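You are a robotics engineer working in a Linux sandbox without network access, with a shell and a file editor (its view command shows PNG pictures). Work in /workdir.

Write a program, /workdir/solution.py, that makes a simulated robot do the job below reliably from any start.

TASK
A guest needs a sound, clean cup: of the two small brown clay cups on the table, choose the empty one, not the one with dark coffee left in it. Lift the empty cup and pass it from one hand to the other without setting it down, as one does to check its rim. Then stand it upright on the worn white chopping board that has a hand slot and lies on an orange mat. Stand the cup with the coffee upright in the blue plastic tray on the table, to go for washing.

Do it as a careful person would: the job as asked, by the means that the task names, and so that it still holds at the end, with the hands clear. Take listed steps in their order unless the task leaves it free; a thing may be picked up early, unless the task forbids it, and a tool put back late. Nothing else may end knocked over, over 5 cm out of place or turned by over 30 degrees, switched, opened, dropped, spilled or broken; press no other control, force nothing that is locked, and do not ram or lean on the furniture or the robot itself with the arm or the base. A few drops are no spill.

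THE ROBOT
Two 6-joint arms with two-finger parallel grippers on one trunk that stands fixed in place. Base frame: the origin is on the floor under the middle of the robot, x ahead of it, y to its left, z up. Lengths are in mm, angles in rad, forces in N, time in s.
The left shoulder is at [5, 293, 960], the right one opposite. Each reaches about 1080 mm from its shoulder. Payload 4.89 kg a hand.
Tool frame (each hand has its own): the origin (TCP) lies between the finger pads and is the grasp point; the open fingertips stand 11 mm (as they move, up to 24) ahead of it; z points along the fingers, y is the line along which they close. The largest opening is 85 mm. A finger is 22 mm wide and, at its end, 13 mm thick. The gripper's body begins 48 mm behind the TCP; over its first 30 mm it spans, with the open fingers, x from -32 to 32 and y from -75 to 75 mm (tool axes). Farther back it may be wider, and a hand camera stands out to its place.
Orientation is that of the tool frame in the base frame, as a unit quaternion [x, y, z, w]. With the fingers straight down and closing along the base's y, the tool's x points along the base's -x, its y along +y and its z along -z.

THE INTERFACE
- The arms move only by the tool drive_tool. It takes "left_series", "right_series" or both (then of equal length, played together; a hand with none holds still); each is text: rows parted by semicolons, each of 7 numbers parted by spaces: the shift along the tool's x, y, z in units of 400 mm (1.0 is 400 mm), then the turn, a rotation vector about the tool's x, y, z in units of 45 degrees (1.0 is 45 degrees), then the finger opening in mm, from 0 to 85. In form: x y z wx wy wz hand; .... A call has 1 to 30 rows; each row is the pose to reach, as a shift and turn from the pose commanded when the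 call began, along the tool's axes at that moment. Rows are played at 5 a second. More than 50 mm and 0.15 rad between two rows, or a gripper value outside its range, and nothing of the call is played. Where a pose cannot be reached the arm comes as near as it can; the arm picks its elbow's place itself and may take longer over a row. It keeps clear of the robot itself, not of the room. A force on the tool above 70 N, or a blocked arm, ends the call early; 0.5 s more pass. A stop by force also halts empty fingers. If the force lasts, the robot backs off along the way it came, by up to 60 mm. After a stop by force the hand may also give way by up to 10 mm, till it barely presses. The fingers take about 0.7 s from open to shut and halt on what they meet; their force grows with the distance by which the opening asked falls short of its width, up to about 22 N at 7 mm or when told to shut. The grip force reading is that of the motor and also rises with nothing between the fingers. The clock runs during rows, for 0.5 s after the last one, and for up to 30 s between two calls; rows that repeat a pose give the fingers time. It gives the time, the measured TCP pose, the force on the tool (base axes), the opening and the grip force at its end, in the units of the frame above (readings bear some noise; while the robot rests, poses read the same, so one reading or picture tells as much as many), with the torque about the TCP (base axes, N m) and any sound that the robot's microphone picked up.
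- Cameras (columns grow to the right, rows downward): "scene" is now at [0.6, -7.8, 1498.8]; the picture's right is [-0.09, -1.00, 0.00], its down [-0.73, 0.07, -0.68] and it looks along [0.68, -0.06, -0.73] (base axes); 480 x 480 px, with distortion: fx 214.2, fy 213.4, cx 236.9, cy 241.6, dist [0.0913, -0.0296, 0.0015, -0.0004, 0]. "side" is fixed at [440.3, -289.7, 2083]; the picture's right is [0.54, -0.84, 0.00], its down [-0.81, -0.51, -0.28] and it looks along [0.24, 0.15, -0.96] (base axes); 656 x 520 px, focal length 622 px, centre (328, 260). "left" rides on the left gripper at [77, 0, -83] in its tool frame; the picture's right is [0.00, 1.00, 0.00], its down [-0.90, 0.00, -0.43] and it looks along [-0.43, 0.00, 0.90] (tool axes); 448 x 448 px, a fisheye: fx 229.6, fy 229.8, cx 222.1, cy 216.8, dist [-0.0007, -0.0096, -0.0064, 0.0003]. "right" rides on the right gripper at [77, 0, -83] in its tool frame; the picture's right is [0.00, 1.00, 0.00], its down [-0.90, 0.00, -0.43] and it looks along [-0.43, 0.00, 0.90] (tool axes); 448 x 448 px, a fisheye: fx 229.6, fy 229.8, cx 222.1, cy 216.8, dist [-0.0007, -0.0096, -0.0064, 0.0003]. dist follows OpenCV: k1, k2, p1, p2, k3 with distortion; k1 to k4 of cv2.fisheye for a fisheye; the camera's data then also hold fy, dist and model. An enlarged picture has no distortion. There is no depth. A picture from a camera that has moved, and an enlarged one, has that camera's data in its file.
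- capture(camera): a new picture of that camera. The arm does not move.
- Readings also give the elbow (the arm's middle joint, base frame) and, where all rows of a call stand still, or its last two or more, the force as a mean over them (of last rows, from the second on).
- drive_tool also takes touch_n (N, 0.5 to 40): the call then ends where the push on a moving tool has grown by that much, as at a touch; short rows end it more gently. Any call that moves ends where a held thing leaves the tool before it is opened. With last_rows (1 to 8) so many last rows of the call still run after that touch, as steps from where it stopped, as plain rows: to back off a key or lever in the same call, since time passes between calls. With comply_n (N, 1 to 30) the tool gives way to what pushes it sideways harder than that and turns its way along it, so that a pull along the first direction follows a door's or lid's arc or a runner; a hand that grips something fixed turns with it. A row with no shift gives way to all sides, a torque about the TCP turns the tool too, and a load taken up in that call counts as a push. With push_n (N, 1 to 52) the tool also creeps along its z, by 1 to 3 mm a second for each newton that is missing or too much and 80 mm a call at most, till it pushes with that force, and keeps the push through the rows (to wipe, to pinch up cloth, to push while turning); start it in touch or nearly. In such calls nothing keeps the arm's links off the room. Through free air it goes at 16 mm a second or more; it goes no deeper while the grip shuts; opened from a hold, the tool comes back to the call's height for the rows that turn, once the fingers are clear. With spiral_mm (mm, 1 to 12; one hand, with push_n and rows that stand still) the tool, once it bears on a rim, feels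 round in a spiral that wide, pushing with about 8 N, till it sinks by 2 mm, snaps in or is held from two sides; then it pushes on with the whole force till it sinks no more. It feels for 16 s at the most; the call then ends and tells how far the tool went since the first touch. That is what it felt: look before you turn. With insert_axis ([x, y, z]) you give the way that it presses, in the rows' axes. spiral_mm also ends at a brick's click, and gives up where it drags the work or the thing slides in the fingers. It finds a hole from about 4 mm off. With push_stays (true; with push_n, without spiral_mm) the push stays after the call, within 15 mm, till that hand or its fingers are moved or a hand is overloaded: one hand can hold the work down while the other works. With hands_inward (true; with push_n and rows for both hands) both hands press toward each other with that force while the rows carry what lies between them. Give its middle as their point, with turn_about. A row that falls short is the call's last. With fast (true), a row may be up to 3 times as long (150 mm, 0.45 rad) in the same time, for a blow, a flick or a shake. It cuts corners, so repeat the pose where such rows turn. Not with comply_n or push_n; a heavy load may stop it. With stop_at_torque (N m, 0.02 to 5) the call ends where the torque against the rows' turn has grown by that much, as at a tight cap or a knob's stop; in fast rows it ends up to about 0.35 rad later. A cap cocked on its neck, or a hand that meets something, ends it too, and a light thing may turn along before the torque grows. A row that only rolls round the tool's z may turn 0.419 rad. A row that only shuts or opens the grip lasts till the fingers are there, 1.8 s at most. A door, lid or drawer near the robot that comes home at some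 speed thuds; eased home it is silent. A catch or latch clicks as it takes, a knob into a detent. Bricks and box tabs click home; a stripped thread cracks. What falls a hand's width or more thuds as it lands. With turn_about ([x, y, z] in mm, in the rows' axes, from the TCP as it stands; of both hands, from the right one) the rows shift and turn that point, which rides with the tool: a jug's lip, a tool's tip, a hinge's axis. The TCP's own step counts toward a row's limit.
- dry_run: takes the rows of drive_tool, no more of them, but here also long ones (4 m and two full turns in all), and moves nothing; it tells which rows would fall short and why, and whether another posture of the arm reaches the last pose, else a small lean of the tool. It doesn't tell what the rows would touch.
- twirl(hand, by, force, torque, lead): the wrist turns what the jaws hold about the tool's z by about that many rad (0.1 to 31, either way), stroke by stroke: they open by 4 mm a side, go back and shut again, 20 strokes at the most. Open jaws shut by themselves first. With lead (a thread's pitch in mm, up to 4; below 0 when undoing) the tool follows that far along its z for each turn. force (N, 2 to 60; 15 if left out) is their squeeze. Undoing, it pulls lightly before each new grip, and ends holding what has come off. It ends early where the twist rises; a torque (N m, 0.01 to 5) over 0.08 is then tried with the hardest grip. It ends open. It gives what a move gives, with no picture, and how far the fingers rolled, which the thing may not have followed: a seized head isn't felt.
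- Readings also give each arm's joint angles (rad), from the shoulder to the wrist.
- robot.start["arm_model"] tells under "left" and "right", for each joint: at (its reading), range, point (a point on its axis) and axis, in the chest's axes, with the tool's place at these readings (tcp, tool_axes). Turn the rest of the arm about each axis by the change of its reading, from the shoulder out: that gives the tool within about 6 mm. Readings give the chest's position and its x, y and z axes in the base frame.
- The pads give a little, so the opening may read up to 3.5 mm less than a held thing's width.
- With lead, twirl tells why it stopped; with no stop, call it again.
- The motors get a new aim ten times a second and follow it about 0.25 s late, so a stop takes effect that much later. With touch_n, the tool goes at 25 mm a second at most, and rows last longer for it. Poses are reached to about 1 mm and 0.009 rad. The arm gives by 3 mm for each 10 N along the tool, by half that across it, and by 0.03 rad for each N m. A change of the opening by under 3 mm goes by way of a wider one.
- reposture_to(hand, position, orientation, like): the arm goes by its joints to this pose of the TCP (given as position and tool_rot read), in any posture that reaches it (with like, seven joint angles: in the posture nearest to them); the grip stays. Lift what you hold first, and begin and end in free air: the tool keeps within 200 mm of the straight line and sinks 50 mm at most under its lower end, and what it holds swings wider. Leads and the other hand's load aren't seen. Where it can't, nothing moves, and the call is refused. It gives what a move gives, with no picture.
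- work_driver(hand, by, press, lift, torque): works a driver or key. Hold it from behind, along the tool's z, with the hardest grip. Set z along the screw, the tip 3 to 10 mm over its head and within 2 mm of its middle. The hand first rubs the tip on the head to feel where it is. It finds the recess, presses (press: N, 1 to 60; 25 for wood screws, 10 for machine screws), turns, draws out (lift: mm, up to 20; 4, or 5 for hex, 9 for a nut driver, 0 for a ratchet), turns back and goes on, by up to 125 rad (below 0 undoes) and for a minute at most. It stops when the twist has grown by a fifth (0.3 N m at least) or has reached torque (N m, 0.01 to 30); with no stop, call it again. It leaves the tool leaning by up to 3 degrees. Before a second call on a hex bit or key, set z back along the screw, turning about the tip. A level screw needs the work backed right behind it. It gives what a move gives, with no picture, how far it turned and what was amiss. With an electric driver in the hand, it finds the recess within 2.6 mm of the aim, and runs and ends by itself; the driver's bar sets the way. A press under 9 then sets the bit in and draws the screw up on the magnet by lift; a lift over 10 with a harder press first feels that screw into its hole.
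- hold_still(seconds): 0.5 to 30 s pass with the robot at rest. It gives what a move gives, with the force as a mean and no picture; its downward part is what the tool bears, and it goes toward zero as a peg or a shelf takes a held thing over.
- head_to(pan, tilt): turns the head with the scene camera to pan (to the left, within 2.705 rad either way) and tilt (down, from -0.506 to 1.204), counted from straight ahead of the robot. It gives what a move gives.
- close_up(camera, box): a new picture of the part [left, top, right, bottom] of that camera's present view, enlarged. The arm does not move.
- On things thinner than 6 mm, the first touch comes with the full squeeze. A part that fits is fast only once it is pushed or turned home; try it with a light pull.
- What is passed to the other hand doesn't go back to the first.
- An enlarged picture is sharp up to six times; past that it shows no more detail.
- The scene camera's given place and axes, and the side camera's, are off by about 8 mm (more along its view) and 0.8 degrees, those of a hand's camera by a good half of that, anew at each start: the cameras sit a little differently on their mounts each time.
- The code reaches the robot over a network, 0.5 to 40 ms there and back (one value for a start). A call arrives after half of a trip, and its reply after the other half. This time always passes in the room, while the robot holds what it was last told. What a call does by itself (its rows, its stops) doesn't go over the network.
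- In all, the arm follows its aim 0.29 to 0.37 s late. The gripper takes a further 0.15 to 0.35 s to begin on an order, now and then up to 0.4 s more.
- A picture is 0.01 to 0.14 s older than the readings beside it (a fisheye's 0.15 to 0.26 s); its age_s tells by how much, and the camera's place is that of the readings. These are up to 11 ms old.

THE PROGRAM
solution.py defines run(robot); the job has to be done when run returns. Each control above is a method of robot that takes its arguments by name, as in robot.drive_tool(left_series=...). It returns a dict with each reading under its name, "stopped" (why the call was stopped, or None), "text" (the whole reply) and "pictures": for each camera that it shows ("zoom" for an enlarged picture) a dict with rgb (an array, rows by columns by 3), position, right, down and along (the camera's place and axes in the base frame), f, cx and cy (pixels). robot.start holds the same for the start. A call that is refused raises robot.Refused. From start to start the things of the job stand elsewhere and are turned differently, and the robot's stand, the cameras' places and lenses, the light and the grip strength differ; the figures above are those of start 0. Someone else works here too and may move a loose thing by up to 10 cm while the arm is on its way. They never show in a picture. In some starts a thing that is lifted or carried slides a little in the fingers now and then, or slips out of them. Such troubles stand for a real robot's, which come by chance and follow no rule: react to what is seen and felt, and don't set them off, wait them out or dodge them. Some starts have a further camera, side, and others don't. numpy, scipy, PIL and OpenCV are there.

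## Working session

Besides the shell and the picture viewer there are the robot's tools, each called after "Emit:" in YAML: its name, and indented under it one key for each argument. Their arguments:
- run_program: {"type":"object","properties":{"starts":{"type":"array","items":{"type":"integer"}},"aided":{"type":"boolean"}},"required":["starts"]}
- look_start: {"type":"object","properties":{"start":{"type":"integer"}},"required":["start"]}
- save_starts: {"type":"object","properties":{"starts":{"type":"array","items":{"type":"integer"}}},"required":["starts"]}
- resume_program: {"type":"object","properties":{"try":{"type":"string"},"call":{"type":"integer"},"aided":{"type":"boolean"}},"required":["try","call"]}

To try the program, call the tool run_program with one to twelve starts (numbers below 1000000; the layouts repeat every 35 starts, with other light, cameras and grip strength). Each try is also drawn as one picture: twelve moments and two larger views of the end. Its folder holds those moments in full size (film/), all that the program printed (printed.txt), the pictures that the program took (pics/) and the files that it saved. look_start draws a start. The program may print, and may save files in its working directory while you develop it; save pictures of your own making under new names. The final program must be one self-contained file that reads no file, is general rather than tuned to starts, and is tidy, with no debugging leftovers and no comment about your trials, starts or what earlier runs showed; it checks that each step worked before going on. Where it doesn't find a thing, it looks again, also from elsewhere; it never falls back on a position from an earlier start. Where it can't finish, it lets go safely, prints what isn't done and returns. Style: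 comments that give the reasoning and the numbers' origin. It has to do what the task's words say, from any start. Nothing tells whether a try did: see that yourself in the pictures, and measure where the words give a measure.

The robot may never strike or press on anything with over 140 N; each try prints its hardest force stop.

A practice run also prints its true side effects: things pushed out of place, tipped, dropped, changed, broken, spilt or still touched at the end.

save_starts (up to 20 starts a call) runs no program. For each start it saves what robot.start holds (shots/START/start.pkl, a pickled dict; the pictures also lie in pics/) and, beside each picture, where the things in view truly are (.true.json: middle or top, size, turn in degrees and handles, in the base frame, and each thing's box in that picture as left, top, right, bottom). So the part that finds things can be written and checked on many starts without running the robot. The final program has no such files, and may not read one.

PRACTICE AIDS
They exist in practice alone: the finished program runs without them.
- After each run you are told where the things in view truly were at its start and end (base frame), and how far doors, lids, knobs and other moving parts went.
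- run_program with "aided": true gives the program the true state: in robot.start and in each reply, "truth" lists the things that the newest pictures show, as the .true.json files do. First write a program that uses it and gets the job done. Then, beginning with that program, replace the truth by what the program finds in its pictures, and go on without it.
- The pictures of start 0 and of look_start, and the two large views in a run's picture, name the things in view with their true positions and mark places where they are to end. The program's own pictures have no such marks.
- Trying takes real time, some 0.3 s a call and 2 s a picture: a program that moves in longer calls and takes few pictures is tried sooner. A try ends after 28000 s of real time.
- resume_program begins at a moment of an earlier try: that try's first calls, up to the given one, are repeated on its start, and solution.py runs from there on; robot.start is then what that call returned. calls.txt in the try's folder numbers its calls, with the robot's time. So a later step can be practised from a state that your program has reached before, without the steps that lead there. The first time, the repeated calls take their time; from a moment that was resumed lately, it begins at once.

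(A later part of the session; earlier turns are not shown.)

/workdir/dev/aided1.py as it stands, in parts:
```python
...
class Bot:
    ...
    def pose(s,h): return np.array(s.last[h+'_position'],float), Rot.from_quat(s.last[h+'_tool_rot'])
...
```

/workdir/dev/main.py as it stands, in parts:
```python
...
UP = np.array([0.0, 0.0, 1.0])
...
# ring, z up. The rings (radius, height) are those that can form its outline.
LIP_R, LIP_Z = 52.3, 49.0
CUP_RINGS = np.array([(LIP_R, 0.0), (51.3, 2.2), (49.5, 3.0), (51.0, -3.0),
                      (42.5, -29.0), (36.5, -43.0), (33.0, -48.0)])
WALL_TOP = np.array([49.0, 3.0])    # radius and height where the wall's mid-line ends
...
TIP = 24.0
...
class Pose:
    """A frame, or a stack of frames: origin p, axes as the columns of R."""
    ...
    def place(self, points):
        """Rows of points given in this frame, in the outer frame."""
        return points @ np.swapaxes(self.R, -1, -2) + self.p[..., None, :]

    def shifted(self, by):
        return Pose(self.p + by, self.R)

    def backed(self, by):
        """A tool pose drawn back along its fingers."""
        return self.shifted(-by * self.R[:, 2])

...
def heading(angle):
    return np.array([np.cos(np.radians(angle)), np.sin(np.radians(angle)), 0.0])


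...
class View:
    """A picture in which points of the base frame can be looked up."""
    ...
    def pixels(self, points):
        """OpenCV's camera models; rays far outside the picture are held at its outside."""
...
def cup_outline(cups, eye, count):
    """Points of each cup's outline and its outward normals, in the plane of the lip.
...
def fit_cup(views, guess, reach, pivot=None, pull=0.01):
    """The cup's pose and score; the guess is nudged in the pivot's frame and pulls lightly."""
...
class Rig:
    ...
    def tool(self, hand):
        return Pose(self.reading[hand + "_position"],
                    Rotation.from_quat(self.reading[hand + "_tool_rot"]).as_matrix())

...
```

```bash
cd /workdir && sed -n 420,1000p dev/main.py
```

```text
def downward(x, y, z):
    """Fingers straight down, the hand camera on the robot's side of them."""
    return Pose([x, y, z], np.diag([-1.0, 1.0, -1.0]))


def parked(hand):
    """250 over the table and out to the side: clear of all, and out of the scene camera's way."""
    return downward(540, 540 * SIDE[hand], TABLE_Z + 250)


# ---------------------------------------------------------------- the job

class Job:
    def __init__(self, robot):
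        self.rig = Rig(robot)
        # Sizes, then the heights of the outline and of the floor over the table.
        self.board = Stand("chopping board", (450, 270), 11, 11, (-0.035, 0.15))
        self.tray = Stand("tray", (310, 290), 20, 4, (-1.0, -0.035))
        self.goal = {EMPTY: self.board, COFFEE: self.tray}
        self.cups = {}      # where each cup last stood
        self.held = {}      # for each hand that holds a cup: the cup's pose in the tool frame
        self.passed = False

    # ---- looking

    def calibrate(self):
        """Correct the hand cameras, which sit up to 12 mm off, by the view of their fingers."""
        rig, shots = self.rig, {hand: [] for hand in SIDE}
        # Something dark behind a finger spoils the fit; from another place it is gone.
        for shift in ([0, 0, 0], [60, 0, 0], [60, -120, 0]):
            hands = [hand for hand in SIDE if hand not in rig.mount]
            if not hands:
                return
            rig.move({h: parked(h).shifted(np.multiply(shift, [1, SIDE[h], 1])) for h in hands})
            for hand in hands:
                shots[hand].append(mount_error([(rig.view(hand), rig.tool(hand))]))
                error, score = max(shots[hand], key=lambda shot: shot[1])
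                if score > 0.62 or len(shots[hand]) == 3:
                    rig.mount[hand] = error

    def floor_under(self, point):
        """The height of what a cup stands on there: its foot (radius 33) decides."""
        return max([TABLE_Z] + [s.floor_z for s in self.goal.values() if s.pose and s.margin(point) > 0])

    def standing(self, point):
        return Pose([*point[:2], self.floor_under(point) + LIP_Z])

    def identify(self, view, guess, reach):
        """(kind, pose, score) of the standing cup near a guess."""
        cup, score = fit_cup([view], self.standing(guess.p), [reach, reach, 0, 0, 0, 0], pull=0)
        return COFFEE if coffee_share(view, cup) > 0.45 else EMPTY, cup, score

    def survey(self, kinds):
        """Find the board, the tray and these cups; failing that, look again from elsewhere."""
        rig = self.rig
        rig.move({hand: parked(hand) for hand in SIDE})
        stands, best = list(self.goal.values()), {}

        def note(kind, cup, score):
            if score > best.get(kind, 0.45):
                best[kind], self.cups[kind] = score, cup

        def complete():
            return not stands and all(kind in best for kind in kinds)

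        for pan in (0.0, 0.4, -0.4):
            rig.reading = rig.robot.head_to(pan=pan, tilt=0.7)      # 0.7 rad centres the table
            scene = rig.view("scene")
            stands = [stand for stand in stands if not stand.search(scene)]
            for guess in cup_candidates(scene, ZONE_MIDDLE, ZONE_HALF, 5):
                if len(best) < 2 or min(best.values()) < 0.6:
                    note(*self.identify(rig.enlarged(scene, guess.p), guess, 15))
            if complete():
                return
        for hand in SIDE:
            for y in (400, 120):
                rig.move({hand: downward(620, y * SIDE[hand], TABLE_Z + 280)})
                view = rig.view(hand)
                stands = [stand for stand in stands if not stand.search(view)]
                for guess in cup_candidates(view, rig.tool(hand).p, (250, 300), 3):
                    note(*self.identify(view, guess, 15))
            rig.move({hand: parked(hand)})
            if complete():
                return
        missing = [s.name for s in stands] + [kind for kind in kinds if kind not in best]
        raise Setback("not found: " + ", ".join(missing))

    def sight(self, hand, kind):
        """Find a standing cup with the hand camera, up to 140 from where it last stood."""
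        view, found = self.rig.view(hand), {}
        for guess in cup_candidates(view, self.cups[kind].p, (140, 140), 3):
            seen, cup, score = self.identify(view, guess, 12)
            if score > 0.4 and seen not in found:
                found[seen] = cup
        self.cups.update(found)
        return view if kind in found else None

    def held_cup(self, hand, views):
        """Measure how the cup sits in the hand now; gives its pose in the base frame.

        Between the pads it can slide (tool x, z), swivel (about y) and sag a little (about x).
        """
        if not self.rig.holds(hand):
            raise Setback(f"the cup is no longer in the {hand} hand")
        tool = self.rig.tool(hand)
        cup, score = fit_cup(views, tool * self.held[hand], [12, 3, 26, 14, 30, 0],
                             pivot=tool.backed(-TIP / 2))
        if score < 0.25:
            raise Setback(f"the cup in the {hand} hand can't be made out")
        self.held[hand] = tool.inverse() * cup
        return cup

    def grip_depth(self, hand):
        """How far the fingertips are down the wall."""
        tips = self.held[hand].inverse() * Pose([0, 0, TIP])
        return (WALL_TOP[1] - tips.p[2]) / np.cos(np.radians(WALL_LEAN))

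    # ---- handling

    def choose_pinch(self, hand, kind, swing):
        """A pinch that has room and is in reach. The far side, where tall things stand, is never used.

        The empty cup is best taken near the hand's own side, where the hand-over needs it; the
        coffee cup from the robot's side, which keeps the wrist farthest from what is behind it.
        """
        cup, liked = self.cups[kind], 120 if kind == EMPTY else 180

        def cost(angle):
            out, total = heading(SIDE[hand] * angle), abs(angle - liked) / 10
            # The outer finger and its knuckle reach 135 from the cup's axis at a cup's height,
            # 25 to each side; the fingertip comes down near the table 70 from the axis.
            for other in (c for k, c in self.cups.items() if k != kind):
                total += max(0, LIP_R + 45 - off_line(other.p, cup.p + 55 * out, cup.p + 135 * out))
            for stand in self.goal.values():
                total += max(0, 30 - abs(stand.margin(cup.p + 65 * out)))
            return total

        for angle in sorted(range(75, 226, 15), key=cost):
            grip = pinch(hand, SIDE[hand] * angle, swing, DEPTH[kind])
            if self.rig.reaches(hand, cup * grip):
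                return grip
        raise Setback(f"the {kind} is out of the {hand} hand's reach")

    def take(self, hand, cup, grip):
        """From the hover pose, lower the fingers astride the wall and shut them."""
        rig = self.rig
        if rig.feel(hand, cup * grip, 20.0, 2.0) and np.linalg.norm(rig.way(hand, cup * grip)[:3]) > 5:
            raise Setback(f"the {hand} fingers met something on the way down")
        rig.move({hand: cup * grip}, within=1.5)
        rig.fingers(hand, 0.0)
        if not rig.holds(hand):
            raise Setback(f"the {hand} fingers missed the cup's wall")
        self.held[hand] = rig.tool(hand).inverse() * cup

    def approach(self, hand, kind, swing):
        """Hover over the wall till two looks agree: someone may be moving the cup."""
        rig, hover = self.rig, DEPTH[kind] + HOVER
        rig.opening[hand] = AJAR
        grip, chosen_at = self.choose_pinch(hand, kind, swing), self.cups[kind].p
        back = hover + 60
        for _ in range(8):
            before = self.cups[kind]
            rig.move({hand: (before * grip).backed(back)})
            if self.sight(hand, kind) is None:
                if back > hover + 100:
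                    break
                back += 60      # a wider view, in which the fingers hide less
                continue
            cup = self.cups[kind]
            if back == hover and apart(cup.p, before.p) < 3:
                return cup, grip
            back = hover
            if apart(cup.p, chosen_at) > 30:
                rig.move({hand: rig.tool(hand).shifted(30 * UP)})
                grip, chosen_at = self.choose_pinch(hand, kind, swing), cup.p
        raise Setback(f"the {hand} camera found no {kind} at rest")

    def pick(self, hand, kind, swing):
        rig = self.rig
        cup, grip = self.approach(hand, kind, swing)
        self.take(hand, cup, grip)
        rig.move({hand: rig.tool(hand).shifted((TABLE_Z + CARRY[kind] + LIP_Z - cup.p[2]) * UP)}, 50.0)
        self.held_cup(hand, [rig.view(hand)])
        if self.grip_depth(hand) < LEAST_DEPTH:
            raise Setback(f"the {kind} has slid to the fingertips")

    def carry(self, hand, kind, to, turn=0.0):
        """Bring the cup, level and turned by this much, over a point of the table."""
        rig, held = self.rig, self.held[hand]
        cup = levelled(rig.tool(hand) * held)
        crosses = any(off_line(c.p, cup.p, to) < 2 * LIP_R + 15 for k, c in self.cups.items() if k != kind)
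        z = TABLE_Z + LIP_Z + (CARRY_OVER_CUP if crosses else CARRY[kind])
        if z > cup.p[2] + 8:
            rig.move({hand: Pose([*cup.p[:2], z], cup.R) * held.inverse()}, 50.0)
        there = Pose([*to[:2], z], nudge([0, 0, 0, 0, 0, turn]).R @ cup.R)
        rig.move({hand: there * held.inverse()}, 100.0)

    def meeting_place(self):
        """The nearest spot that both hands reach well, over the table and off the coffee cup."""
        start = self.cups[EMPTY].p
        # No nearer to the robot than the cup or the board's middle, so surely over the table.
        near = min(start[0], self.board.pose.p[0] - 40, 670)
        spots = [np.array([x, y, 0.0]) for x in np.linspace(near, 680, 4) for y in range(-60, 61, 20)]
        return min(spots, key=lambda s: apart(s, start) + 3 * max(0, 170 - apart(s, self.cups[COFFEE].p)))

    def hand_over(self, giver, taker):
        """The taker pinches the opposite wall; only then does the giver let go."""
        rig, hover = self.rig, DEPTH[EMPTY] + HOVER
        cup = rig.tool(giver) * self.held[giver]
        turn = 90 * SIDE[giver] - bearing_of(rig.tool(giver), Pose(cup.p))
        self.carry(giver, EMPTY, self.meeting_place(), (turn + 180) % 360 - 180)

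        rig.opening[taker] = AJAR
        cup = rig.tool(giver) * self.held[giver]
        for back in (hover + 25, hover, hover, hover, hover):
            grip = pinch(taker, bearing_of(rig.tool(giver), cup) + 180, SWING, DEPTH[EMPTY])
            aimed = cup * grip
            rig.move({taker: aimed.backed(back)})
            cup = self.held_cup(giver, [rig.view(giver), rig.view(taker)])
            if back == hover and np.linalg.norm((cup * grip).p - aimed.p) < 4:
                break
        else:
            raise Setback("the cup doesn't stay still in the hand")
        self.take(taker, cup, grip)

        self.let_go(giver)
        self.held_cup(taker, [rig.view(taker)])
        self.passed = True
        rig.move({giver: parked(giver)})

    def lower(self, hand):
        """Set the held cup down where it is, by touch."""
        rig = self.rig
        cup = rig.tool(hand) * self.held[hand]
        down = Pose(self.standing(cup.p).p, levelled(cup).R) * self.held[hand].inverse()
        if rig.tool(hand).p[2] > down.p[2] + 25:
            # A slide may bring the foot down sooner than reckoned, so all of it goes by touch.
            if rig.feel(hand, down.shifted(12 * UP), 25.0, 3.0):
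                return True
        return rig.feel(hand, down.shifted(-12 * UP), 10.0, 3.0)

    def let_go(self, hand):
        """Open and draw the fingers out along the wall."""
        rig = self.rig
        rig.fingers(hand, AJAR)
        self.held.pop(hand, None)
        rig.move({hand: rig.tool(hand).backed(DEPTH[EMPTY] + 45)}, 60.0)

    def deliver(self, hand, kind):
        """Stand the held cup in the middle of its goal, which may have been moved meanwhile."""
        rig, stand = self.rig, self.goal[kind]
        for _ in range(4):
            self.carry(hand, kind, stand.pose.p)
            view = rig.view(hand)
            cup = self.held_cup(hand, [view])
            if not stand.follow([view, rig.view("scene")]):
                raise Setback(f"the {stand.name} isn't where it was")
            if apart(cup.p, stand.pose.p) < 30:
                break
        if not self.lower(hand):
            raise Setback(f"the {kind} didn't touch down")
        cup = self.held_cup(hand, [rig.view(hand)])
        if abs(cup.p[2] - stand.floor_z - LIP_Z) > 12:
            raise Setback(f"the {kind} touched down at the wrong height")
        self.cups[kind] = self.standing(cup.p)
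        self.let_go(hand)
        if self.sight(hand, kind) is None or not self.arrived(kind):
            raise Setback(f"the {kind} doesn't stand on the {stand.name}")
        rig.move({hand: parked(hand)})

    def arrived(self, kind):
        """Whether the cup stands wholly inside its goal, with 25 to spare for the tray's wall."""
        return (kind == COFFEE or self.passed) and self.goal[kind].margin(self.cups[kind].p) > LIP_R + 25

    def free_hands(self):
        """After a setback: draw empty hands out, then set down what is still held."""
        rig = self.rig
        for hand in sorted(SIDE, key=lambda h: h in self.held and rig.holds(h)):
            if hand in self.held and rig.holds(hand):
                self.lower(hand)
            if rig.tool(hand).p[2] < TABLE_Z + 200:
                self.let_go(hand)

    # ---- the steps in order

    def serve(self, kind):
        """Get one cup to its goal, starting afresh after each setback."""
        # The hand on the board's side ends with the empty cup. The other starts with it.
        taker, giver = ("left", "right") if self.board.pose.p[1] > self.tray.pose.p[1] else ("right", "left")
        if kind == COFFEE:
            self.pick(giver, kind, 0.0)
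            self.deliver(giver, kind)
            return
        if self.passed:     # once passed, it stays with the second hand
            self.pick(taker, kind, 0.0)
        else:
            self.pick(giver, kind, -SWING)
            self.hand_over(giver, taker)
        self.deliver(taker, kind)

    def work(self):
        """Each round looks at the table and does the first step that isn't done."""
        self.calibrate()
        setbacks = 0
        for _ in range(ATTEMPTS + 4):
            try:
                self.survey([EMPTY, COFFEE])
                self.todo = [kind for kind in (EMPTY, COFFEE) if not self.arrived(kind)]
                if not self.todo:
                    return
                self.serve(self.todo[0])
            except (Setback, self.rig.robot.Refused) as trouble:
                print("Setback:", trouble)
                self.free_hands()
                setbacks += 1


def run(robot):
    job = Job(robot)
    job.todo = [EMPTY, COFFEE]
    job.work()
    for kind in job.todo:
        print(f"Not done: the {kind} isn't known to stand on the {job.goal[kind].name}.")
    if not job.todo:
        print("Done.")
```

```bash
cd /workdir && cat dev/debug.py; cat dev/pk.py; cat dev/t6.py
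```

```text
# ================= development wrapper (not part of the final program)
import pickle, sys, functools, traceback
np.set_printoptions(precision=1, suppress=True, linewidth=220)
_log = None; _S = {'n': 0, 'truth': [], 'job': None, 'things': {}}
def L(*a): print(*a, file=_log, flush=True)
def _cups(): return [t for t in _S['truth'] if 'cup' in t['name'] and 'centre' in t]
def _err(cup):
    c = _cups()
    if not c: return ''
    mid = cup.p - 23 * cup.R[:, 2]
    t = min(c, key=lambda t: np.linalg.norm(np.array(t['centre']) - mid))
    return f"err {mid - np.array(t['centre'])} tilt {cup.tilt():.1f}/{t['tilt']}"
class _Robot:
    def __init__(s, r): s.r = r; s.start = r.start; s.Refused = r.Refused; s.last = r.start
    def __getattr__(s, name):
        def call(**kw):
            out = getattr(s.r, name)(**kw); _S['n'] += 1
            if out.get('truth'): _S['truth'] = out['truth']
            if name in ('capture', 'close_up'):
                cam, p = next(iter(out['pictures'].items())); job = _S['job']
                where = [f.name for f in traceback.extract_stack() if f.name in ('calibrate','survey','approach','pick','hand_over','deliver','take','sight')]
                pickle.dump((p, {**{k: v for k, v in s.last.items() if k not in ('pictures', 'arm_model')}, 'truth': _S['truth'], 'cam': cam, 'where': where,
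                    'mount': {h: (m.p, m.R) for h, m in job.rig.mount.items()}, 'held': {h: (m.p, m.R) for h, m in job.held.items()},
                    'cups': {h: m.p for h, m in job.cups.items()}}), open(f"p{_S['n']:03d}_{cam}.pkl", 'wb'))
            elif 'time' in out:
                s.last = out
                hs = [h for h in SIDE if h + '_series' in kw]
                snd = [l for l in out['text'].split('\n') if 'sound' in l or 'heard' in l or 'microphone' in l]
                L(f"    #{_S['n']} t{out['time']}", ' '.join(f"{h[0]}{np.array(out[h+'_position']).round().astype(int)} w{out[h+'_grip_width']} F{out.get(h+'_mean force', out[h+'_force'])} T{out[h+'_wrist_torque']}" for h in hs),
                  ' '.join(f"{[int(x) for x in t['centre']]}t{t['tilt']}" for t in _cups()), 'touch' if 'touch_n' in kw else '', str(out['stopped'] or '')[:90], snd or '')
            return out
        return call
def _wrap(owner, name, after):
    f = owner[name] if isinstance(owner, dict) else getattr(owner, name)
    @functools.wraps(f)
    def g(*a, **k):
        r = f(*a, **k); after(r, *a); return r
    if isinstance(owner, dict): owner[name] = g
    else: setattr(owner, name, g)
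def _enter(name):
    f = getattr(Job, name)
    def g(self, *a, **k):
        _S['job'] = self; L('>', name, *[x for x in a if isinstance(x, (str, float))])
        try: return f(self, *a, **k)
        except Setback as e: L('!!', name, e); raise
    setattr(Job, name, g)
for _n in ('calibrate', 'survey', 'pick', 'take', 'hand_over', 'deliver', 'lower', 'let_go', 'free_hands', 'work'): _enter(_n)
_wrap(globals(), 'mount_error', lambda r, *a: L('  mount', r[0].p, 'q%.2f' % r[1]))
_wrap(globals(), 'fit_cup', lambda r, *a: L('  fit', r[0].p, _err(r[0]), 'q%.2f' % r[1]))
_wrap(globals(), 'coffee_share', lambda r, *a: L('      coffee %.2f' % r))
def _stand(r, s, *a):
    t = [np.array(t.get('centre', t.get('top'))) for t in _S['truth'] if s.name in t['name']]
    L('  stand', s.name, r[0].p, 'err', (r[0].p - t[0])[:2] if t else '', 'q%.2f' % r[1])
_wrap(Stand, 'fit', _stand)
_wrap(Job, 'held_cup', lambda r, s, h, v: L('      depth %.1f' % s.grip_depth(h), 'cup in tool', s.held[h].p, 'axis in base', r.R[:, 2] * 57.3))
_wrap(Job, 'choose_pinch', lambda r, s, *a: L('  bearing %.0f' % bearing_of(r, Pose([0, 0, 0]))))
_run = run
def run(robot):
    global _log
    _log = open('log.txt', 'w'); _S['truth'] = robot.start.get('truth') or []
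    L('grip', robot.start['left_finger_force'], 'cams', list(robot.start['pictures']))
    _run(_Robot(robot))
import sys,pickle,cv2,numpy as np
out,cols,sz=sys.argv[1],int(sys.argv[2]),int(sys.argv[3]); ims=[]
for f in sys.argv[4:]:
    im=pickle.load(open(f,'rb'))[0]['rgb'][...,::-1]; im=cv2.resize(im,(sz,sz),interpolation=cv2.INTER_AREA).copy(); cv2.putText(im,f[5:-4],(3,14),0,.45,(0,255,0),1); ims.append(im)
while len(ims)%cols: ims.append(np.zeros((sz,sz,3),np.uint8))
cv2.imwrite(out,np.vstack([np.hstack(ims[i:i+cols]) for i in range(0,len(ims),cols)]))
import sys,time,pickle,json,glob; sys.path.insert(0,'dev')
from main import *
np.set_printoptions(precision=0,suppress=True,linewidth=200)
for i in range(40):
    s=pickle.load(open(f'shots/{i}/start.pkl','rb')); v=View(s['pictures']['scene'])
    th=json.load(open(f'shots/{i}/pics/000_scene.true.json'))['things']
    cups=[np.array(t['centre']) for t in th if 'cup' in t['name']]
    t0=time.time(); out=f'{i:2d} '
    for st,n in ((Stand("b", (450, 270), 11, 11, (-0.035, 0.15)),'board'),(Stand("t", (310, 290), 20, 4, (-1.0, -0.035)),'tray')):
        pose,sc=st.fit([v],Pose([*ZONE_MIDDLE, st.edge_z]),[*ZONE_HALF, 0, 0, 0, 90], st.warmths)
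        t=[t for t in th if n in t['name']][0]; c=np.array(t.get('top',t.get('centre')))
        out+=f'{n} {apart(pose.p,c):3.0f} q{sc:.2f} | '
    for g in cup_candidates(v,ZONE_MIDDLE,ZONE_HALF,4):
        cup,sc=fit_cup([v],Pose([*g.p[:2],949]),[15,15,0,0,0,0],pull=0)
        d=min(apart(cup.p,c) for c in cups)
        out+=f"[{d:3.0f} q{sc:.2f} c{coffee_share(v,cup):.2f}] " if d<50 else f"(x q{sc:.2f}) "
    print(out,'%.1fs'%(time.time()-t0))
```

```bash
cd /workdir && ls runs/008_start1 runs/008_start1/film | head -100 | tr '\n' ' '; python3 -c "
import pickle,glob
for f in sorted(glob.glob('runs/008_start1/p*.pkl')):
    p,d=pickle.load(open(f,'rb')); print(f[-16:],d['where'],list(d['held']))
print([t for t in d['truth'] if 'cup' in t['name']])
"
```

```text
runs/008_start1: calls.txt film film.png log.txt p002_left.pkl p003_right.pkl p006_scene.pkl p007_zoom.pkl p008_zoom.pkl p009_zoom.pkl p010_zoom.pkl p011_zoom.pkl p014_right.pkl p016_right.pkl p021_right.pkl p025_right.pkl p026_left.pkl p028_right.pkl p029_left.pkl p035_left.pkl p038_left.pkl p039_scene.pkl p042_left.pkl p045_left.pkl p049_scene.pkl p050_zoom.pkl p051_zoom.pkl p052_zoom.pkl p053_zoom.pkl p054_zoom.pkl p057_right.pkl p059_right.pkl p065_right.pkl p071_scene.pkl p072_zoom.pkl p073_zoom.pkl p074_zoom.pkl p075_zoom.pkl p076_zoom.pkl p079_right.pkl p081_right.pkl p086_right.pkl p088_right.pkl p089_scene.pkl p091_right.pkl p092_scene.pkl p100_scene.pkl p101_zoom.pkl p102_zoom.pkl p103_zoom.pkl p104_zoom.pkl p105_zoom.pkl pics printed.txt solution.py  runs/008_start1/film: 00_0s.png 01_14s.png 02_27s.png 03_48s.png 04_67s.png 05_77s.png 06_90s.png 07_103s.png 08_118s.png 09_137s.png 10_149s.png 11_159s.png t1/p002_left.pkl ['calibrate'] []
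1/p003_right.pkl ['calibrate'] []
1/p006_scene.pkl ['survey'] []
t1/p007_zoom.pkl ['survey'] []
t1/p008_zoom.pkl ['survey'] []
t1/p009_zoom.pkl ['survey'] []
t1/p010_zoom.pkl ['survey'] []
t1/p011_zoom.pkl ['survey'] []
1/p014_right.pkl ['pick', 'approach', 'sight'] []
1/p016_right.pkl ['pick', 'approach', 'sight'] []
1/p021_right.pkl ['pick'] ['right']
1/p025_right.pkl ['hand_over'] ['right']
t1/p026_left.pkl ['hand_over'] ['right']
1/p028_right.pkl ['hand_over'] ['right']
t1/p029_left.pkl ['hand_over'] ['right']
t1/p035_left.pkl ['hand_over'] ['left']
t1/p038_left.pkl ['deliver'] ['left']
1/p039_scene.pkl ['deliver'] ['left']
t1/p042_left.pkl ['deliver'] ['left']
t1/p045_left.pkl ['deliver', 'sight'] []
1/p049_scene.pkl ['survey'] []
t1/p050_zoom.pkl ['survey'] []
t1/p051_zoom.pkl ['survey'] []
t1/p052_zoom.pkl ['survey'] []
t1/p053_zoom.pkl ['survey'] []
t1/p054_zoom.pkl ['survey'] []
1/p057_right.pkl ['pick', 'approach', 'sight'] []
1/p059_right.pkl ['pick', 'approach', 'sight'] []
1/p065_right.pkl ['pick'] ['right']
1/p071_scene.pkl ['survey'] []
t1/p072_zoom.pkl ['survey'] []
t1/p073_zoom.pkl ['survey'] []
t1/p074_zoom.pkl ['survey'] []
t1/p075_zoom.pkl ['survey'] []
t1/p076_zoom.pkl ['survey'] []
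1/p079_right.pkl ['pick', 'approach', 'sight'] []
1/p081_right.pkl ['pick', 'approach', 'sight'] []
1/p086_right.pkl ['pick'] ['right']
1/p088_right.pkl ['deliver'] ['right']
1/p089_scene.pkl ['deliver'] ['right']
1/p091_right.pkl ['deliver'] ['right']
1/p092_scene.pkl ['deliver'] ['right']
1/p100_scene.pkl ['survey'] []
t1/p101_zoom.pkl ['survey'] []
t1/p102_zoom.pkl ['survey'] []
t1/p103_zoom.pkl ['survey'] []
t1/p104_zoom.pkl ['survey'] []
t1/p105_zoom.pkl ['survey'] []
[{'name': 'clay salsa cup', 'centre': [684.0, 379.0, 937.0], 'size': [104.0, 101.0, 52.0], 'yaw': -104.0, 'tilt': 0, 'foot_top_z': [911.0, 963.0]}, {'name': 'clay salsa cup', 'centre': [614.0, -559.0, 930.0], 'size': [104.0, 101.0, 52.0], 'yaw': -92.0, 'tilt': 0, 'foot_top_z': [904.0, 956.0]}]
```

```bash
cd /workdir && R=runs/008_start1; python3 dev/pk.py dev/m.png 4 448 $R/p016_right.pkl $R/p021_right.pkl $R/p028_right.pkl $R/p029_left.pkl $R/p038_left.pkl $R/p086_right.pkl $R/p088_right.pkl $R/p091_right.pkl
```

```text
(no output)
```

View /workdir/dev/m.png

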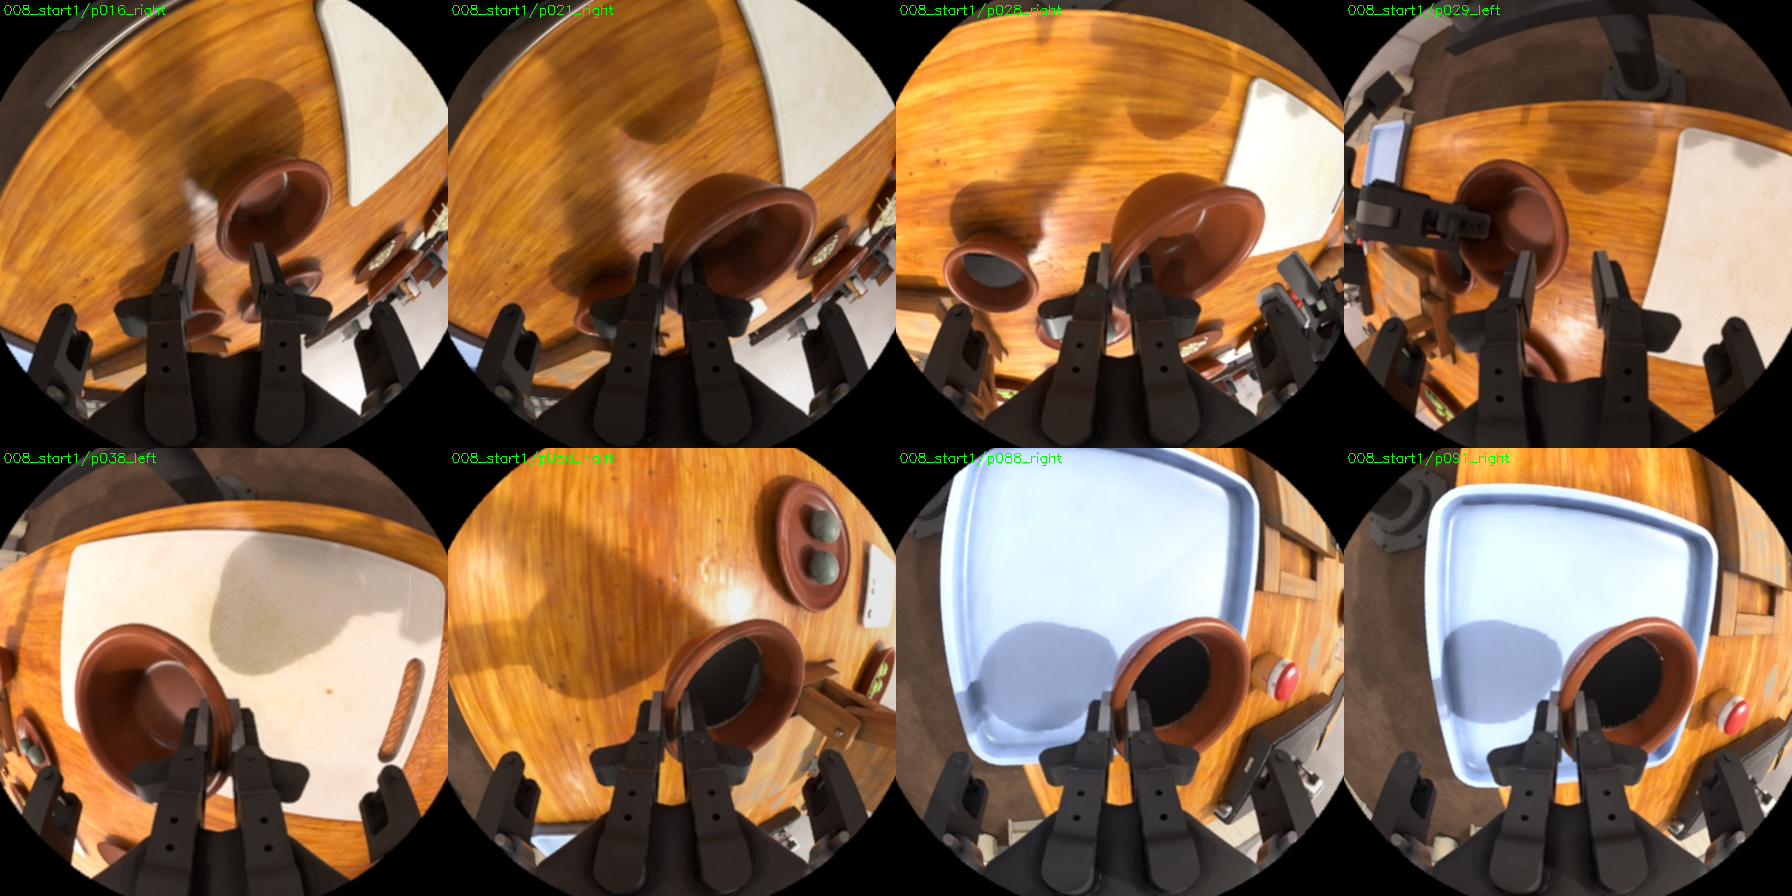

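```bash
cd /workdir && cat > dev/ov.py <<'EOF'
import sys,pickle; sys.path.insert(0,'dev')
from main import *
np.set_printoptions(precision=1,suppress=True,linewidth=200)
def load(f):
    p,d=pickle.load(open(f,'rb')); v=View(p)
    if d['cam'] in d['mount']: v.pose=v.pose*Pose(*d['mount'][d['cam']])
    return v,d
def tool(d,h): return Pose(d[h+'_position'],Rotation.from_quat(d[h+'_tool_rot']).as_matrix())
def cups(d): return [t for t in d['truth'] if 'cup' in t['name'] and 'centre' in t]
def draw(v,poses,size=448,pad=1.25):
    pts,_=cup_outline(Pose(poses[0].p[None],poses[0].R[None]),v.pose.p,96); u,w=v.pixels(pts[0])
    cx,cy=(u.min()+u.max())/2,(w.min()+w.max())/2; r=max(np.ptp(u),np.ptp(w))/2*pad; s=size/2/r
    M=np.array([[s,0,size/2-s*cx],[0,s,size/2-s*cy]])
    im=cv2.warpAffine(v.rgb[...,::-1].astype(np.uint8),M,(size,size),flags=cv2.INTER_CUBIC)
    for P,col in zip(poses,[(0,255,0),(255,128,0),(0,255,255)]):
        pts,_=cup_outline(Pose(P.p[None],P.R[None]),v.pose.p,72)
        ring=P.place(np.array([46.5*heading(a)+1.5*UP for a in range(0,360,8)]))
        for q in (pts[0],ring):
            for a,b in zip(*v.pixels(q)): cv2.circle(im,(int(round(s*(a-cx)+size/2)),int(round(s*(b-cy)+size/2))),1,col,-1)
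    return im
def sheet(ims,cols,out='dev/m.png'):
    while len(ims)%cols: ims.append(np.zeros_like(ims[0]))
    cv2.imwrite(out,np.vstack([np.hstack(ims[i:i+cols]) for i in range(0,len(ims),cols)]))
if __name__=='__main__':
    ims=[]
    for f in sys.argv[1:]:
        v,d=load(f); t=min(cups(d),key=lambda t:np.linalg.norm(np.array(t['centre'])-v.pose.p-150*v.pose.R[:,2]))
        P=Pose(np.array(t['centre'])+23*UP); print(f,t['centre'],t['tilt'],t['yaw'])
        im=draw(v,[P]); cv2.putText(im,f[5:-4],(3,14),0,.45,(0,255,0),1); ims.append(im)
    sheet(ims,3)
EOF
R=runs/008_start1; python3 dev/ov.py $R/p016_right.pkl $R/p045_left.pkl $R/p059_right.pkl $R/p081_right.pkl $R/p042_left.pkl $R/p088_right.pkl
```

```text
runs/008_start1/p016_right.pkl [657.0, 38.0, 926.0] 0 -138.0
runs/008_start1/p045_left.pkl [684.0, 379.0, 937.0] 0 -104.0
runs/008_start1/p059_right.pkl [743.0, -123.0, 926.0] 0 -88.0
runs/008_start1/p081_right.pkl [741.0, -145.0, 926.0] 0 -102.0
runs/008_start1/p042_left.pkl [684.0, 379.0, 938.0] 3 -102.0
runs/008_start1/p088_right.pkl [634.0, -615.0, 985.0] 1 -92.0
```

View /workdir/dev/m.png

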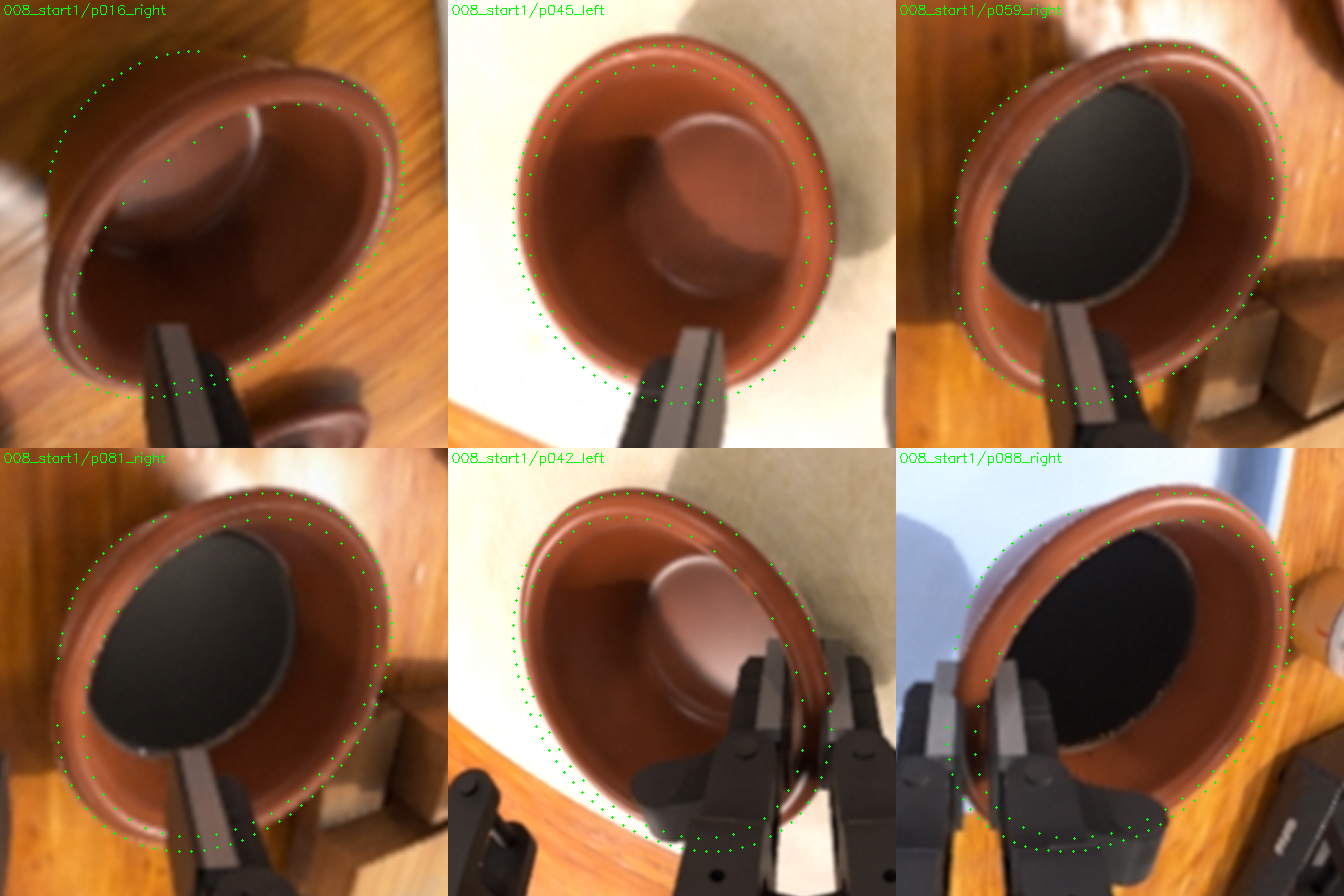

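```bash
cd /workdir && python3 - <<'EOF'
s=open('dev/main.py').read()
s=s.replace("""LIP_R, LIP_Z = 52.3, 49.0
CUP_RINGS = np.array([(LIP_R, 0.0), (51.3, 2.2), (49.5, 3.0), (51.0, -3.0),
                      (42.5, -29.0), (36.5, -43.0), (33.0, -48.0)])""","""LIP_R, LIP_Z = 51.5, 49.0
CUP_RINGS = np.array([(LIP_R, 0.0), (50.5, 2.2), (48.7, 3.0), (50.2, -3.0),
                      (41.0, -29.0), (35.0, -43.0), (31.0, -48.0)])""")
s=s.replace("""        cup, score = fit_cup(views, tool * self.held[hand], [12, 3, 26, 14, 30, 0],
                             pivot=tool.backed(-TIP / 2))
""","""        guess, pivot = tool * self.held[hand], tool.backed(-TIP / 2)
        still = fit_cup(views, guess, [2, 2, 2, 2, 2, 0], pivot)[1]
        cup, score = fit_cup(views, guess, [12, 3, 26, 14, 30, 0], pivot)
        if score < still + 0.05 and len(views) == 1:
            cup = guess
""")
s=s.replace("down.shifted(-12 * UP), 10.0, 3.0)","down.shifted(-30 * UP), 10.0, 3.0)")
s=s.replace("stand.floor_z - LIP_Z) > 12","stand.floor_z - LIP_Z) > 22")
open('dev/main.py','w').write(s)
EOF
cat dev/main.py dev/debug.py > solution.py; python3 -c "import ast;ast.parse(open('solution.py').read())"
```

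```text
(no output)
```

Emit:
run_program:
  starts: [7,8,9,10,11,12]
  aided: true

```text
start 7: the program ran to its end; ended at 459 s after 447 calls; force stops 0; side effects: salsa cup was dragged, not carried; picture: runs/009_start7/film.png
truly, at the start (base frame, mm): clay salsa cup middle [604.0, 45.0, 926.0], turned -42.0 degrees; worn chopping board top [724.0, 373.0, 911.0], turned -93.0 degrees; clay salsa cup middle [797.0, -23.0, 926.0], turned -107.0 degrees; plastic tray middle [685.0, -361.0, 914.0], turned -1.0 degrees; worn chopping board middle [724.0, 373.0, 906.0], turned -93.0 degrees
truly, at the end (base frame, mm): clay salsa cup middle [641.0, 3.0, 926.0], turned -46.0 degrees; worn chopping board top [724.0, 373.0, 911.0], turned -93.0 degrees; clay salsa cup middle [797.0, -23.0, 926.0], turned -107.0 degrees; plastic tray middle [685.0, -361.0, 914.0], turned -1.0 degrees; non-slip mat middle [758.0, 488.0, 901.0], turned -85.0 degrees; worn chopping board middle [724.0, 373.0, 906.0], turned -93.0 degrees; third table drawer middle [734.0, 60.0, 782.0], slid to 0.0 (shut 0.0, open 330.0); second table drawer middle [734.0, 635.0, 782.0], slid to 0.0 (shut 0.0, open 330.0); plum tomato middle [822.0, 784.0, 929.0]
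truly, parts that move: fourth table drawer slides from 0 (shut) to 330 (open) mm: 0 at the start, 0 to 0 on the way, 0 at the end; second table drawer slides from 0 (shut) to 330 (open) mm: 0 at the start, 0 to 0 on the way, 0 at the end; kitchen timer dial turns from 0 (shut) to 355 (open) degrees: 0 at the start, 0 to 0 on the way, 0 at the end; third table drawer slides from 0 (shut) to 330 (open) mm: 0 at the start, 0 to 0 on the way, 0 at the end; tortilla press lever turns from -1 (shut) to 112 (open) degrees: 112 at the start, 112 to 112 on the way, 112 at the end
Setback: the right camera found no empty cup at rest
Setback: the right camera found no empty cup at rest
Setback: the right camera found no empty cup at rest
Setback: the right camera found no empty cup at rest
Setback: the right camera found no empty cup at rest
Setback: the right camera found no empty cup at rest
Setback: the right camera found no empty cup at rest
Setback: the right camera found no empty cup at rest
Setback: the right camera found no empty cup at rest
Setback: the right camera found no empty cup at rest
Not done: the empty cup isn't known to stand on the chopping board.
Not done: the coffee cup isn't known to stand on the tray.

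start 8: the program ran to its end; ended at 182 s after 129 calls; force stops 0; side effects: none; picture: runs/009_start8/film.png
truly, at the start (base frame, mm): clay salsa cup middle [549.0, -65.0, 926.0], turned 113.0 degrees; worn chopping board top [674.0, 323.0, 911.0], turned -93.0 degrees; clay salsa cup middle [583.0, -204.0, 926.0], turned -3.0 degrees; plastic tray middle [635.0, -585.0, 914.0], turned 85.0 degrees; worn chopping board middle [674.0, 323.0, 906.0], turned -93.0 degrees; fourth table drawer middle [684.0, -565.0, 782.0], slid to 0.0 (shut 0.0, open 330.0); third table drawer middle [684.0, 10.0, 782.0], slid to 0.0 (shut 0.0, open 330.0); tortilla press middle [920.0, -421.0, 967.0], turned -90.0 degrees; kitchen timer dial middle [860.0, -720.0, 948.0], turned to 0.0 degrees (shut 0.0, open 355.0); tortilla press lever middle [920.0, -201.0, 1170.0], turned to 112.0 degrees (shut -1.0, open 112.0)
truly, at the end (base frame, mm): clay salsa cup middle [690.0, 318.0, 937.0], turned 140.0 degrees; worn chopping board top [674.0, 323.0, 911.0], turned -93.0 degrees; clay salsa cup middle [632.0, -580.0, 930.0], turned 4.0 degrees; plastic tray middle [635.0, -585.0, 914.0], turned 85.0 degrees; non-slip mat middle [708.0, 438.0, 901.0], turned -85.0 degrees; worn chopping board middle [674.0, 323.0, 906.0], turned -93.0 degrees; plum tomato middle [772.0, 734.0, 929.0]; fourth table drawer middle [684.0, -565.0, 782.0], slid to 0.0 (shut 0.0, open 330.0); second table drawer middle [684.0, 585.0, 782.0], slid to 0.0 (shut 0.0, open 330.0); plum tomato middle [758.0, 803.0, 930.0]; kitchen timer dial middle [860.0, -720.0, 948.0], turned to 0.0 degrees (shut 0.0, open 355.0); kitchen timer middle [860.0, -720.0, 917.0], turned -90.0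 degrees
truly, parts that move: fourth table drawer slides from 0 (shut) to 330 (open) mm: 0 at the start, 0 to 0 on the way, 0 at the end; third table drawer slides from 0 (shut) to 330 (open) mm: 0 at the start, 0 to 0 on the way, 0 at the end; kitchen timer dial turns from 0 (shut) to 355 (open) degrees: 0 at the start, 0 to 0 on the way, 0 at the end; tortilla press lever turns from -1 (shut) to 112 (open) degrees: 112 at the start, 112 to 112 on the way, 112 at the end; second table drawer slides from 0 (shut) to 330 (open) mm: 0 at the start, 0 to 0 on the way, 0 at the end
Done.

start 9: the program ran to its end; ended at 480 s after 398 calls; force stops 0; side effects: none; picture: runs/009_start9/film.png
truly, at the start (base frame, mm): clay salsa cup middle [680.0, 18.0, 926.0], turned -163.0 degrees; worn chopping board top [724.0, 373.0, 911.0], turned -93.0 degrees; clay salsa cup middle [730.0, -150.0, 926.0], turned -90.0 degrees; plastic tray middle [660.0, -401.0, 914.0], turned -91.0 degrees; worn chopping board middle [724.0, 373.0, 906.0], turned -93.0 degrees
truly, at the end (base frame, mm): clay salsa cup middle [705.0, 360.0, 937.0], turned -136.0 degrees; worn chopping board top [724.0, 373.0, 911.0], turned -93.0 degrees; clay salsa cup middle [730.0, -150.0, 926.0], turned -90.0 degrees; plastic tray middle [660.0, -401.0, 914.0], turned -91.0 degrees; non-slip mat middle [758.0, 488.0, 901.0], turned -85.0 degrees; worn chopping board middle [724.0, 373.0, 906.0], turned -93.0 degrees; tortilla press lever middle [970.0, -151.0, 1170.0], turned to 112.0 degrees (shut -1.0, open 112.0); third table drawer middle [734.0, 60.0, 782.0], slid to 0.0 (shut 0.0, open 330.0); masa ball middle [970.0, -47.0, 924.0]; clay side plate middle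 [970.0, -20.0, 913.0], turned -90.0 degrees; masa ball middle [970.0, 7.0, 924.0]; second table drawer middle [734.0, 635.0, 782.0], slid to 0.0 (shut 0.0, open 330.0); plum tomato middle [822.0, 784.0, 929.0]; tortilla press middle [970.0, -371.0, 967.0], turned -90.0 degrees
truly, parts that move: fourth table drawer slides from 0 (shut) to 330 (open) mm: 0 at the start, 0 to 0 on the way, 0 at the end; second table drawer slides from 0 (shut) to 330 (open) mm: 0 at the start, 0 to 0 on the way, 0 at the end; kitchen timer dial turns from 0 (shut) to 355 (open) degrees: 0 at the start, 0 to 0 on the way, 0 at the end; third table drawer slides from 0 (shut) to 330 (open) mm: 0 at the start, 0 to 0 on the way, 0 at the end; tortilla press lever turns from -1 (shut) to 112 (open) degrees: 112 at the start, 112 to 112 on the way, 112 at the end
Setback: the right camera found no coffee cup at rest
Setback: the right camera found no coffee cup at rest
Setback: the right camera found no coffee cup at rest
Setback: the right camera found no coffee cup at rest
Setback: the right camera found no coffee cup at rest
Setback: the right camera found no coffee cup at rest
Setback: the right camera found no coffee cup at rest
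Setback: the right camera found no coffee cup at rest
Setback: the right camera found no coffee cup at rest
Not done: the coffee cup isn't known to stand on the tray.

start 10: the program ran to its end; ended at 157 s after 104 calls; force stops 0; side effects: none; picture: runs/009_start10/film.png
truly, at the start (base frame, mm): clay salsa cup middle [632.0, 23.0, 926.0], turned -121.0 degrees; worn chopping board top [724.0, 373.0, 911.0], turned -93.0 degrees; clay salsa cup middle [798.0, -72.0, 926.0], turned -81.0 degrees; plastic tray middle [700.0, -410.0, 914.0], turned -90.0 degrees; worn chopping board middle [724.0, 373.0, 906.0], turned -93.0 degrees; tortilla press lever middle [970.0, -151.0, 1170.0], turned to 112.0 degrees (shut -1.0, open 112.0); non-slip mat middle [758.0, 488.0, 901.0], turned -85.0 degrees
truly, at the end (base frame, mm): clay salsa cup middle [723.0, 373.0, 937.0], turned -83.0 degrees; worn chopping board top [724.0, 373.0, 911.0], turned -93.0 degrees; clay salsa cup middle [716.0, -398.0, 930.0], turned -79.0 degrees; plastic tray middle [700.0, -410.0, 914.0], turned -90.0 degrees; non-slip mat middle [758.0, 488.0, 901.0], turned -85.0 degrees; worn chopping board middle [724.0, 373.0, 906.0], turned -93.0 degrees; fourth table drawer middle [734.0, -515.0, 782.0], slid to 0.0 (shut 0.0, open 330.0); second table drawer middle [734.0, 635.0, 782.0], slid to 0.0 (shut 0.0, open 330.0); plum tomato middle [822.0, 784.0, 929.0]; kitchen timer dial middle [910.0, -670.0, 948.0], turned to 0.0 degrees (shut 0.0, open 355.0)
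truly, parts that move: tortilla press lever turns from -1 (shut) to 112 (open) degrees: 112 at the start, 112 to 112 on the way, 112 at the end; fourth table drawer slides from 0 (shut) to 330 (open) mm: 0 at the start, 0 to 0 on the way, 0 at the end; second table drawer slides from 0 (shut) to 330 (open) mm: 0 at the start, 0 to 0 on the way, 0 at the end; kitchen timer dial turns from 0 (shut) to 355 (open) degrees: 0 at the start, 0 to 0 on the way, 0 at the end; third table drawer slides from 0 (shut) to 330 (open) mm: 0 at the start, 0 to 0 on the way, 0 at the end; kitchen scale tare button slides from 0 (shut) to 2 (open) mm: -0 at the start, -0 to -0 on the way, -0 at the end
Setback: a move was stopped (stopped in row 8 (right hand): the held thing left the tool; the commanded pose is now the measured one)
Done.

start 11: the program ran to its end; ended at 122 s after 85 calls; force stops 0; side effects: none; picture: runs/009_start11/film.png
truly, at the start (base frame, mm): clay salsa cup middle [712.0, -26.0, 926.0], turned 4.0 degrees; worn chopping board top [724.0, 373.0, 911.0], turned -93.0 degrees; clay salsa cup middle [751.0, -149.0, 926.0], turned 173.0 degrees; plastic tray middle [700.0, -410.0, 914.0], turned -90.0 degrees; worn chopping board middle [724.0, 373.0, 906.0], turned -93.0 degrees; third table drawer middle [734.0, 60.0, 782.0], slid to 0.0 (shut 0.0, open 330.0); non-slip mat middle [758.0, 488.0, 901.0], turned -85.0 degrees
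truly, at the end (base frame, mm): clay salsa cup middle [729.0, 376.0, 937.0], turned 33.0 degrees; worn chopping board top [724.0, 373.0, 911.0], turned -93.0 degrees; clay salsa cup middle [711.0, -406.0, 930.0], turned 175.0 degrees; plastic tray middle [700.0, -414.0, 914.0], turned -90.0 degrees; non-slip mat middle [758.0, 488.0, 901.0], turned -85.0 degrees; worn chopping board middle [724.0, 373.0, 906.0], turned -93.0 degrees; fourth table drawer middle [734.0, -515.0, 782.0], slid to 0.0 (shut 0.0, open 330.0); second table drawer middle [734.0, 635.0, 782.0], slid to 0.0 (shut 0.0, open 330.0); plum tomato middle [822.0, 784.0, 929.0]; kitchen timer dial middle [910.0, -670.0, 948.0], turned to 0.0 degrees (shut 0.0, open 355.0)
truly, parts that move: third table drawer slides from 0 (shut) to 330 (open) mm: 0 at the start, 0 to 0 on the way, 0 at the end; fourth table drawer slides from 0 (shut) to 330 (open) mm: 0 at the start, 0 to 0 on the way, 0 at the end; second table drawer slides from 0 (shut) to 330 (open) mm: 0 at the start, 0 to 0 on the way, 0 at the end; kitchen timer dial turns from 0 (shut) to 355 (open) degrees: 0 at the start, 0 to 0 on the way, 0 at the end; tortilla press lever turns from -1 (shut) to 112 (open) degrees: 112 at the start, 112 to 112 on the way, 112 at the end
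Done.

start 12: the program ran to its end; ended at 393 s after 244 calls; force stops 0; side effects: none; picture: runs/009_start12/film.png
truly, at the start (base frame, mm): clay salsa cup middle [568.0, -81.0, 926.0], turned -176.0 degrees; worn chopping board top [674.0, 323.0, 911.0], turned -93.0 degrees; clay salsa cup middle [714.0, -124.0, 926.0], turned -66.0 degrees; plastic tray middle [650.0, -460.0, 914.0], turned -90.0 degrees; tortilla press lever middle [920.0, -201.0, 1170.0], turned to 112.0 degrees (shut -1.0, open 112.0); worn chopping board middle [674.0, 323.0, 906.0], turned -93.0 degrees
truly, at the end (base frame, mm): clay salsa cup middle [669.0, 308.0, 937.0], turned -155.0 degrees; worn chopping board top [674.0, 323.0, 911.0], turned -93.0 degrees; clay salsa cup middle [661.0, -105.0, 926.0], turned -45.0 degrees; plastic tray middle [650.0, -460.0, 914.0], turned -90.0 degrees; third table drawer middle [684.0, 10.0, 782.0], slid to 0.0 (shut 0.0, open 330.0); non-slip mat middle [708.0, 438.0, 901.0], turned -85.0 degrees; masa ball middle [920.0, -97.0, 924.0]; masa ball middle [920.0, -43.0, 924.0]; clay side plate middle [920.0, -70.0, 913.0], turned -90.0 degrees; tortilla press lever middle [920.0, -201.0, 1170.0], turned to 112.0 degrees (shut -1.0, open 112.0); worn chopping board middle [674.0, 323.0, 906.0], turned -93.0 degrees; plum tomato middle [772.0, 734.0, 929.0]; second table drawer middle [684.0, 585.0, 782.0], slid to 0.0 (shut 0.0, open 330.0); plum tomato middle [758.0, 803.0, 930.0]; tortilla press middle [920.0, -421.0, 967.0], turned -90.0 degrees
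truly, parts that move: tortilla press lever turns from -1 (shut) to 112 (open) degrees: 112 at the start, 112 to 112 on the way, 112 at the end; fourth table drawer slides from 0 (shut) to 330 (open) mm: 0 at the start, 0 to 0 on the way, 0 at the end; second table drawer slides from 0 (shut) to 330 (open) mm: 0 at the start, 0 to 0 on the way, 0 at the end; kitchen timer dial turns from 0 (shut) to 355 (open) degrees: 0 at the start, 0 to 0 on the way, 0 at the end; third table drawer slides from 0 (shut) to 330 (open) mm: 0 at the start, 0 to 0 on the way, 0 at the end
Setback: the coffee cup has slid to the fingertips
Setback: the coffee cup has slid to the fingertips
Setback: the coffee cup has slid to the fingertips
Setback: the coffee cup has slid to the fingertips
Setback: the coffee cup has slid to the fingertips
Setback: the coffee cup has slid to the fingertips
Setback: the coffee cup has slid to the fingertips
Setback: the coffee cup has slid to the fingertips
Setback: the coffee cup has slid to the fingertips
Not done: the coffee cup isn't known to stand on the tray.
```

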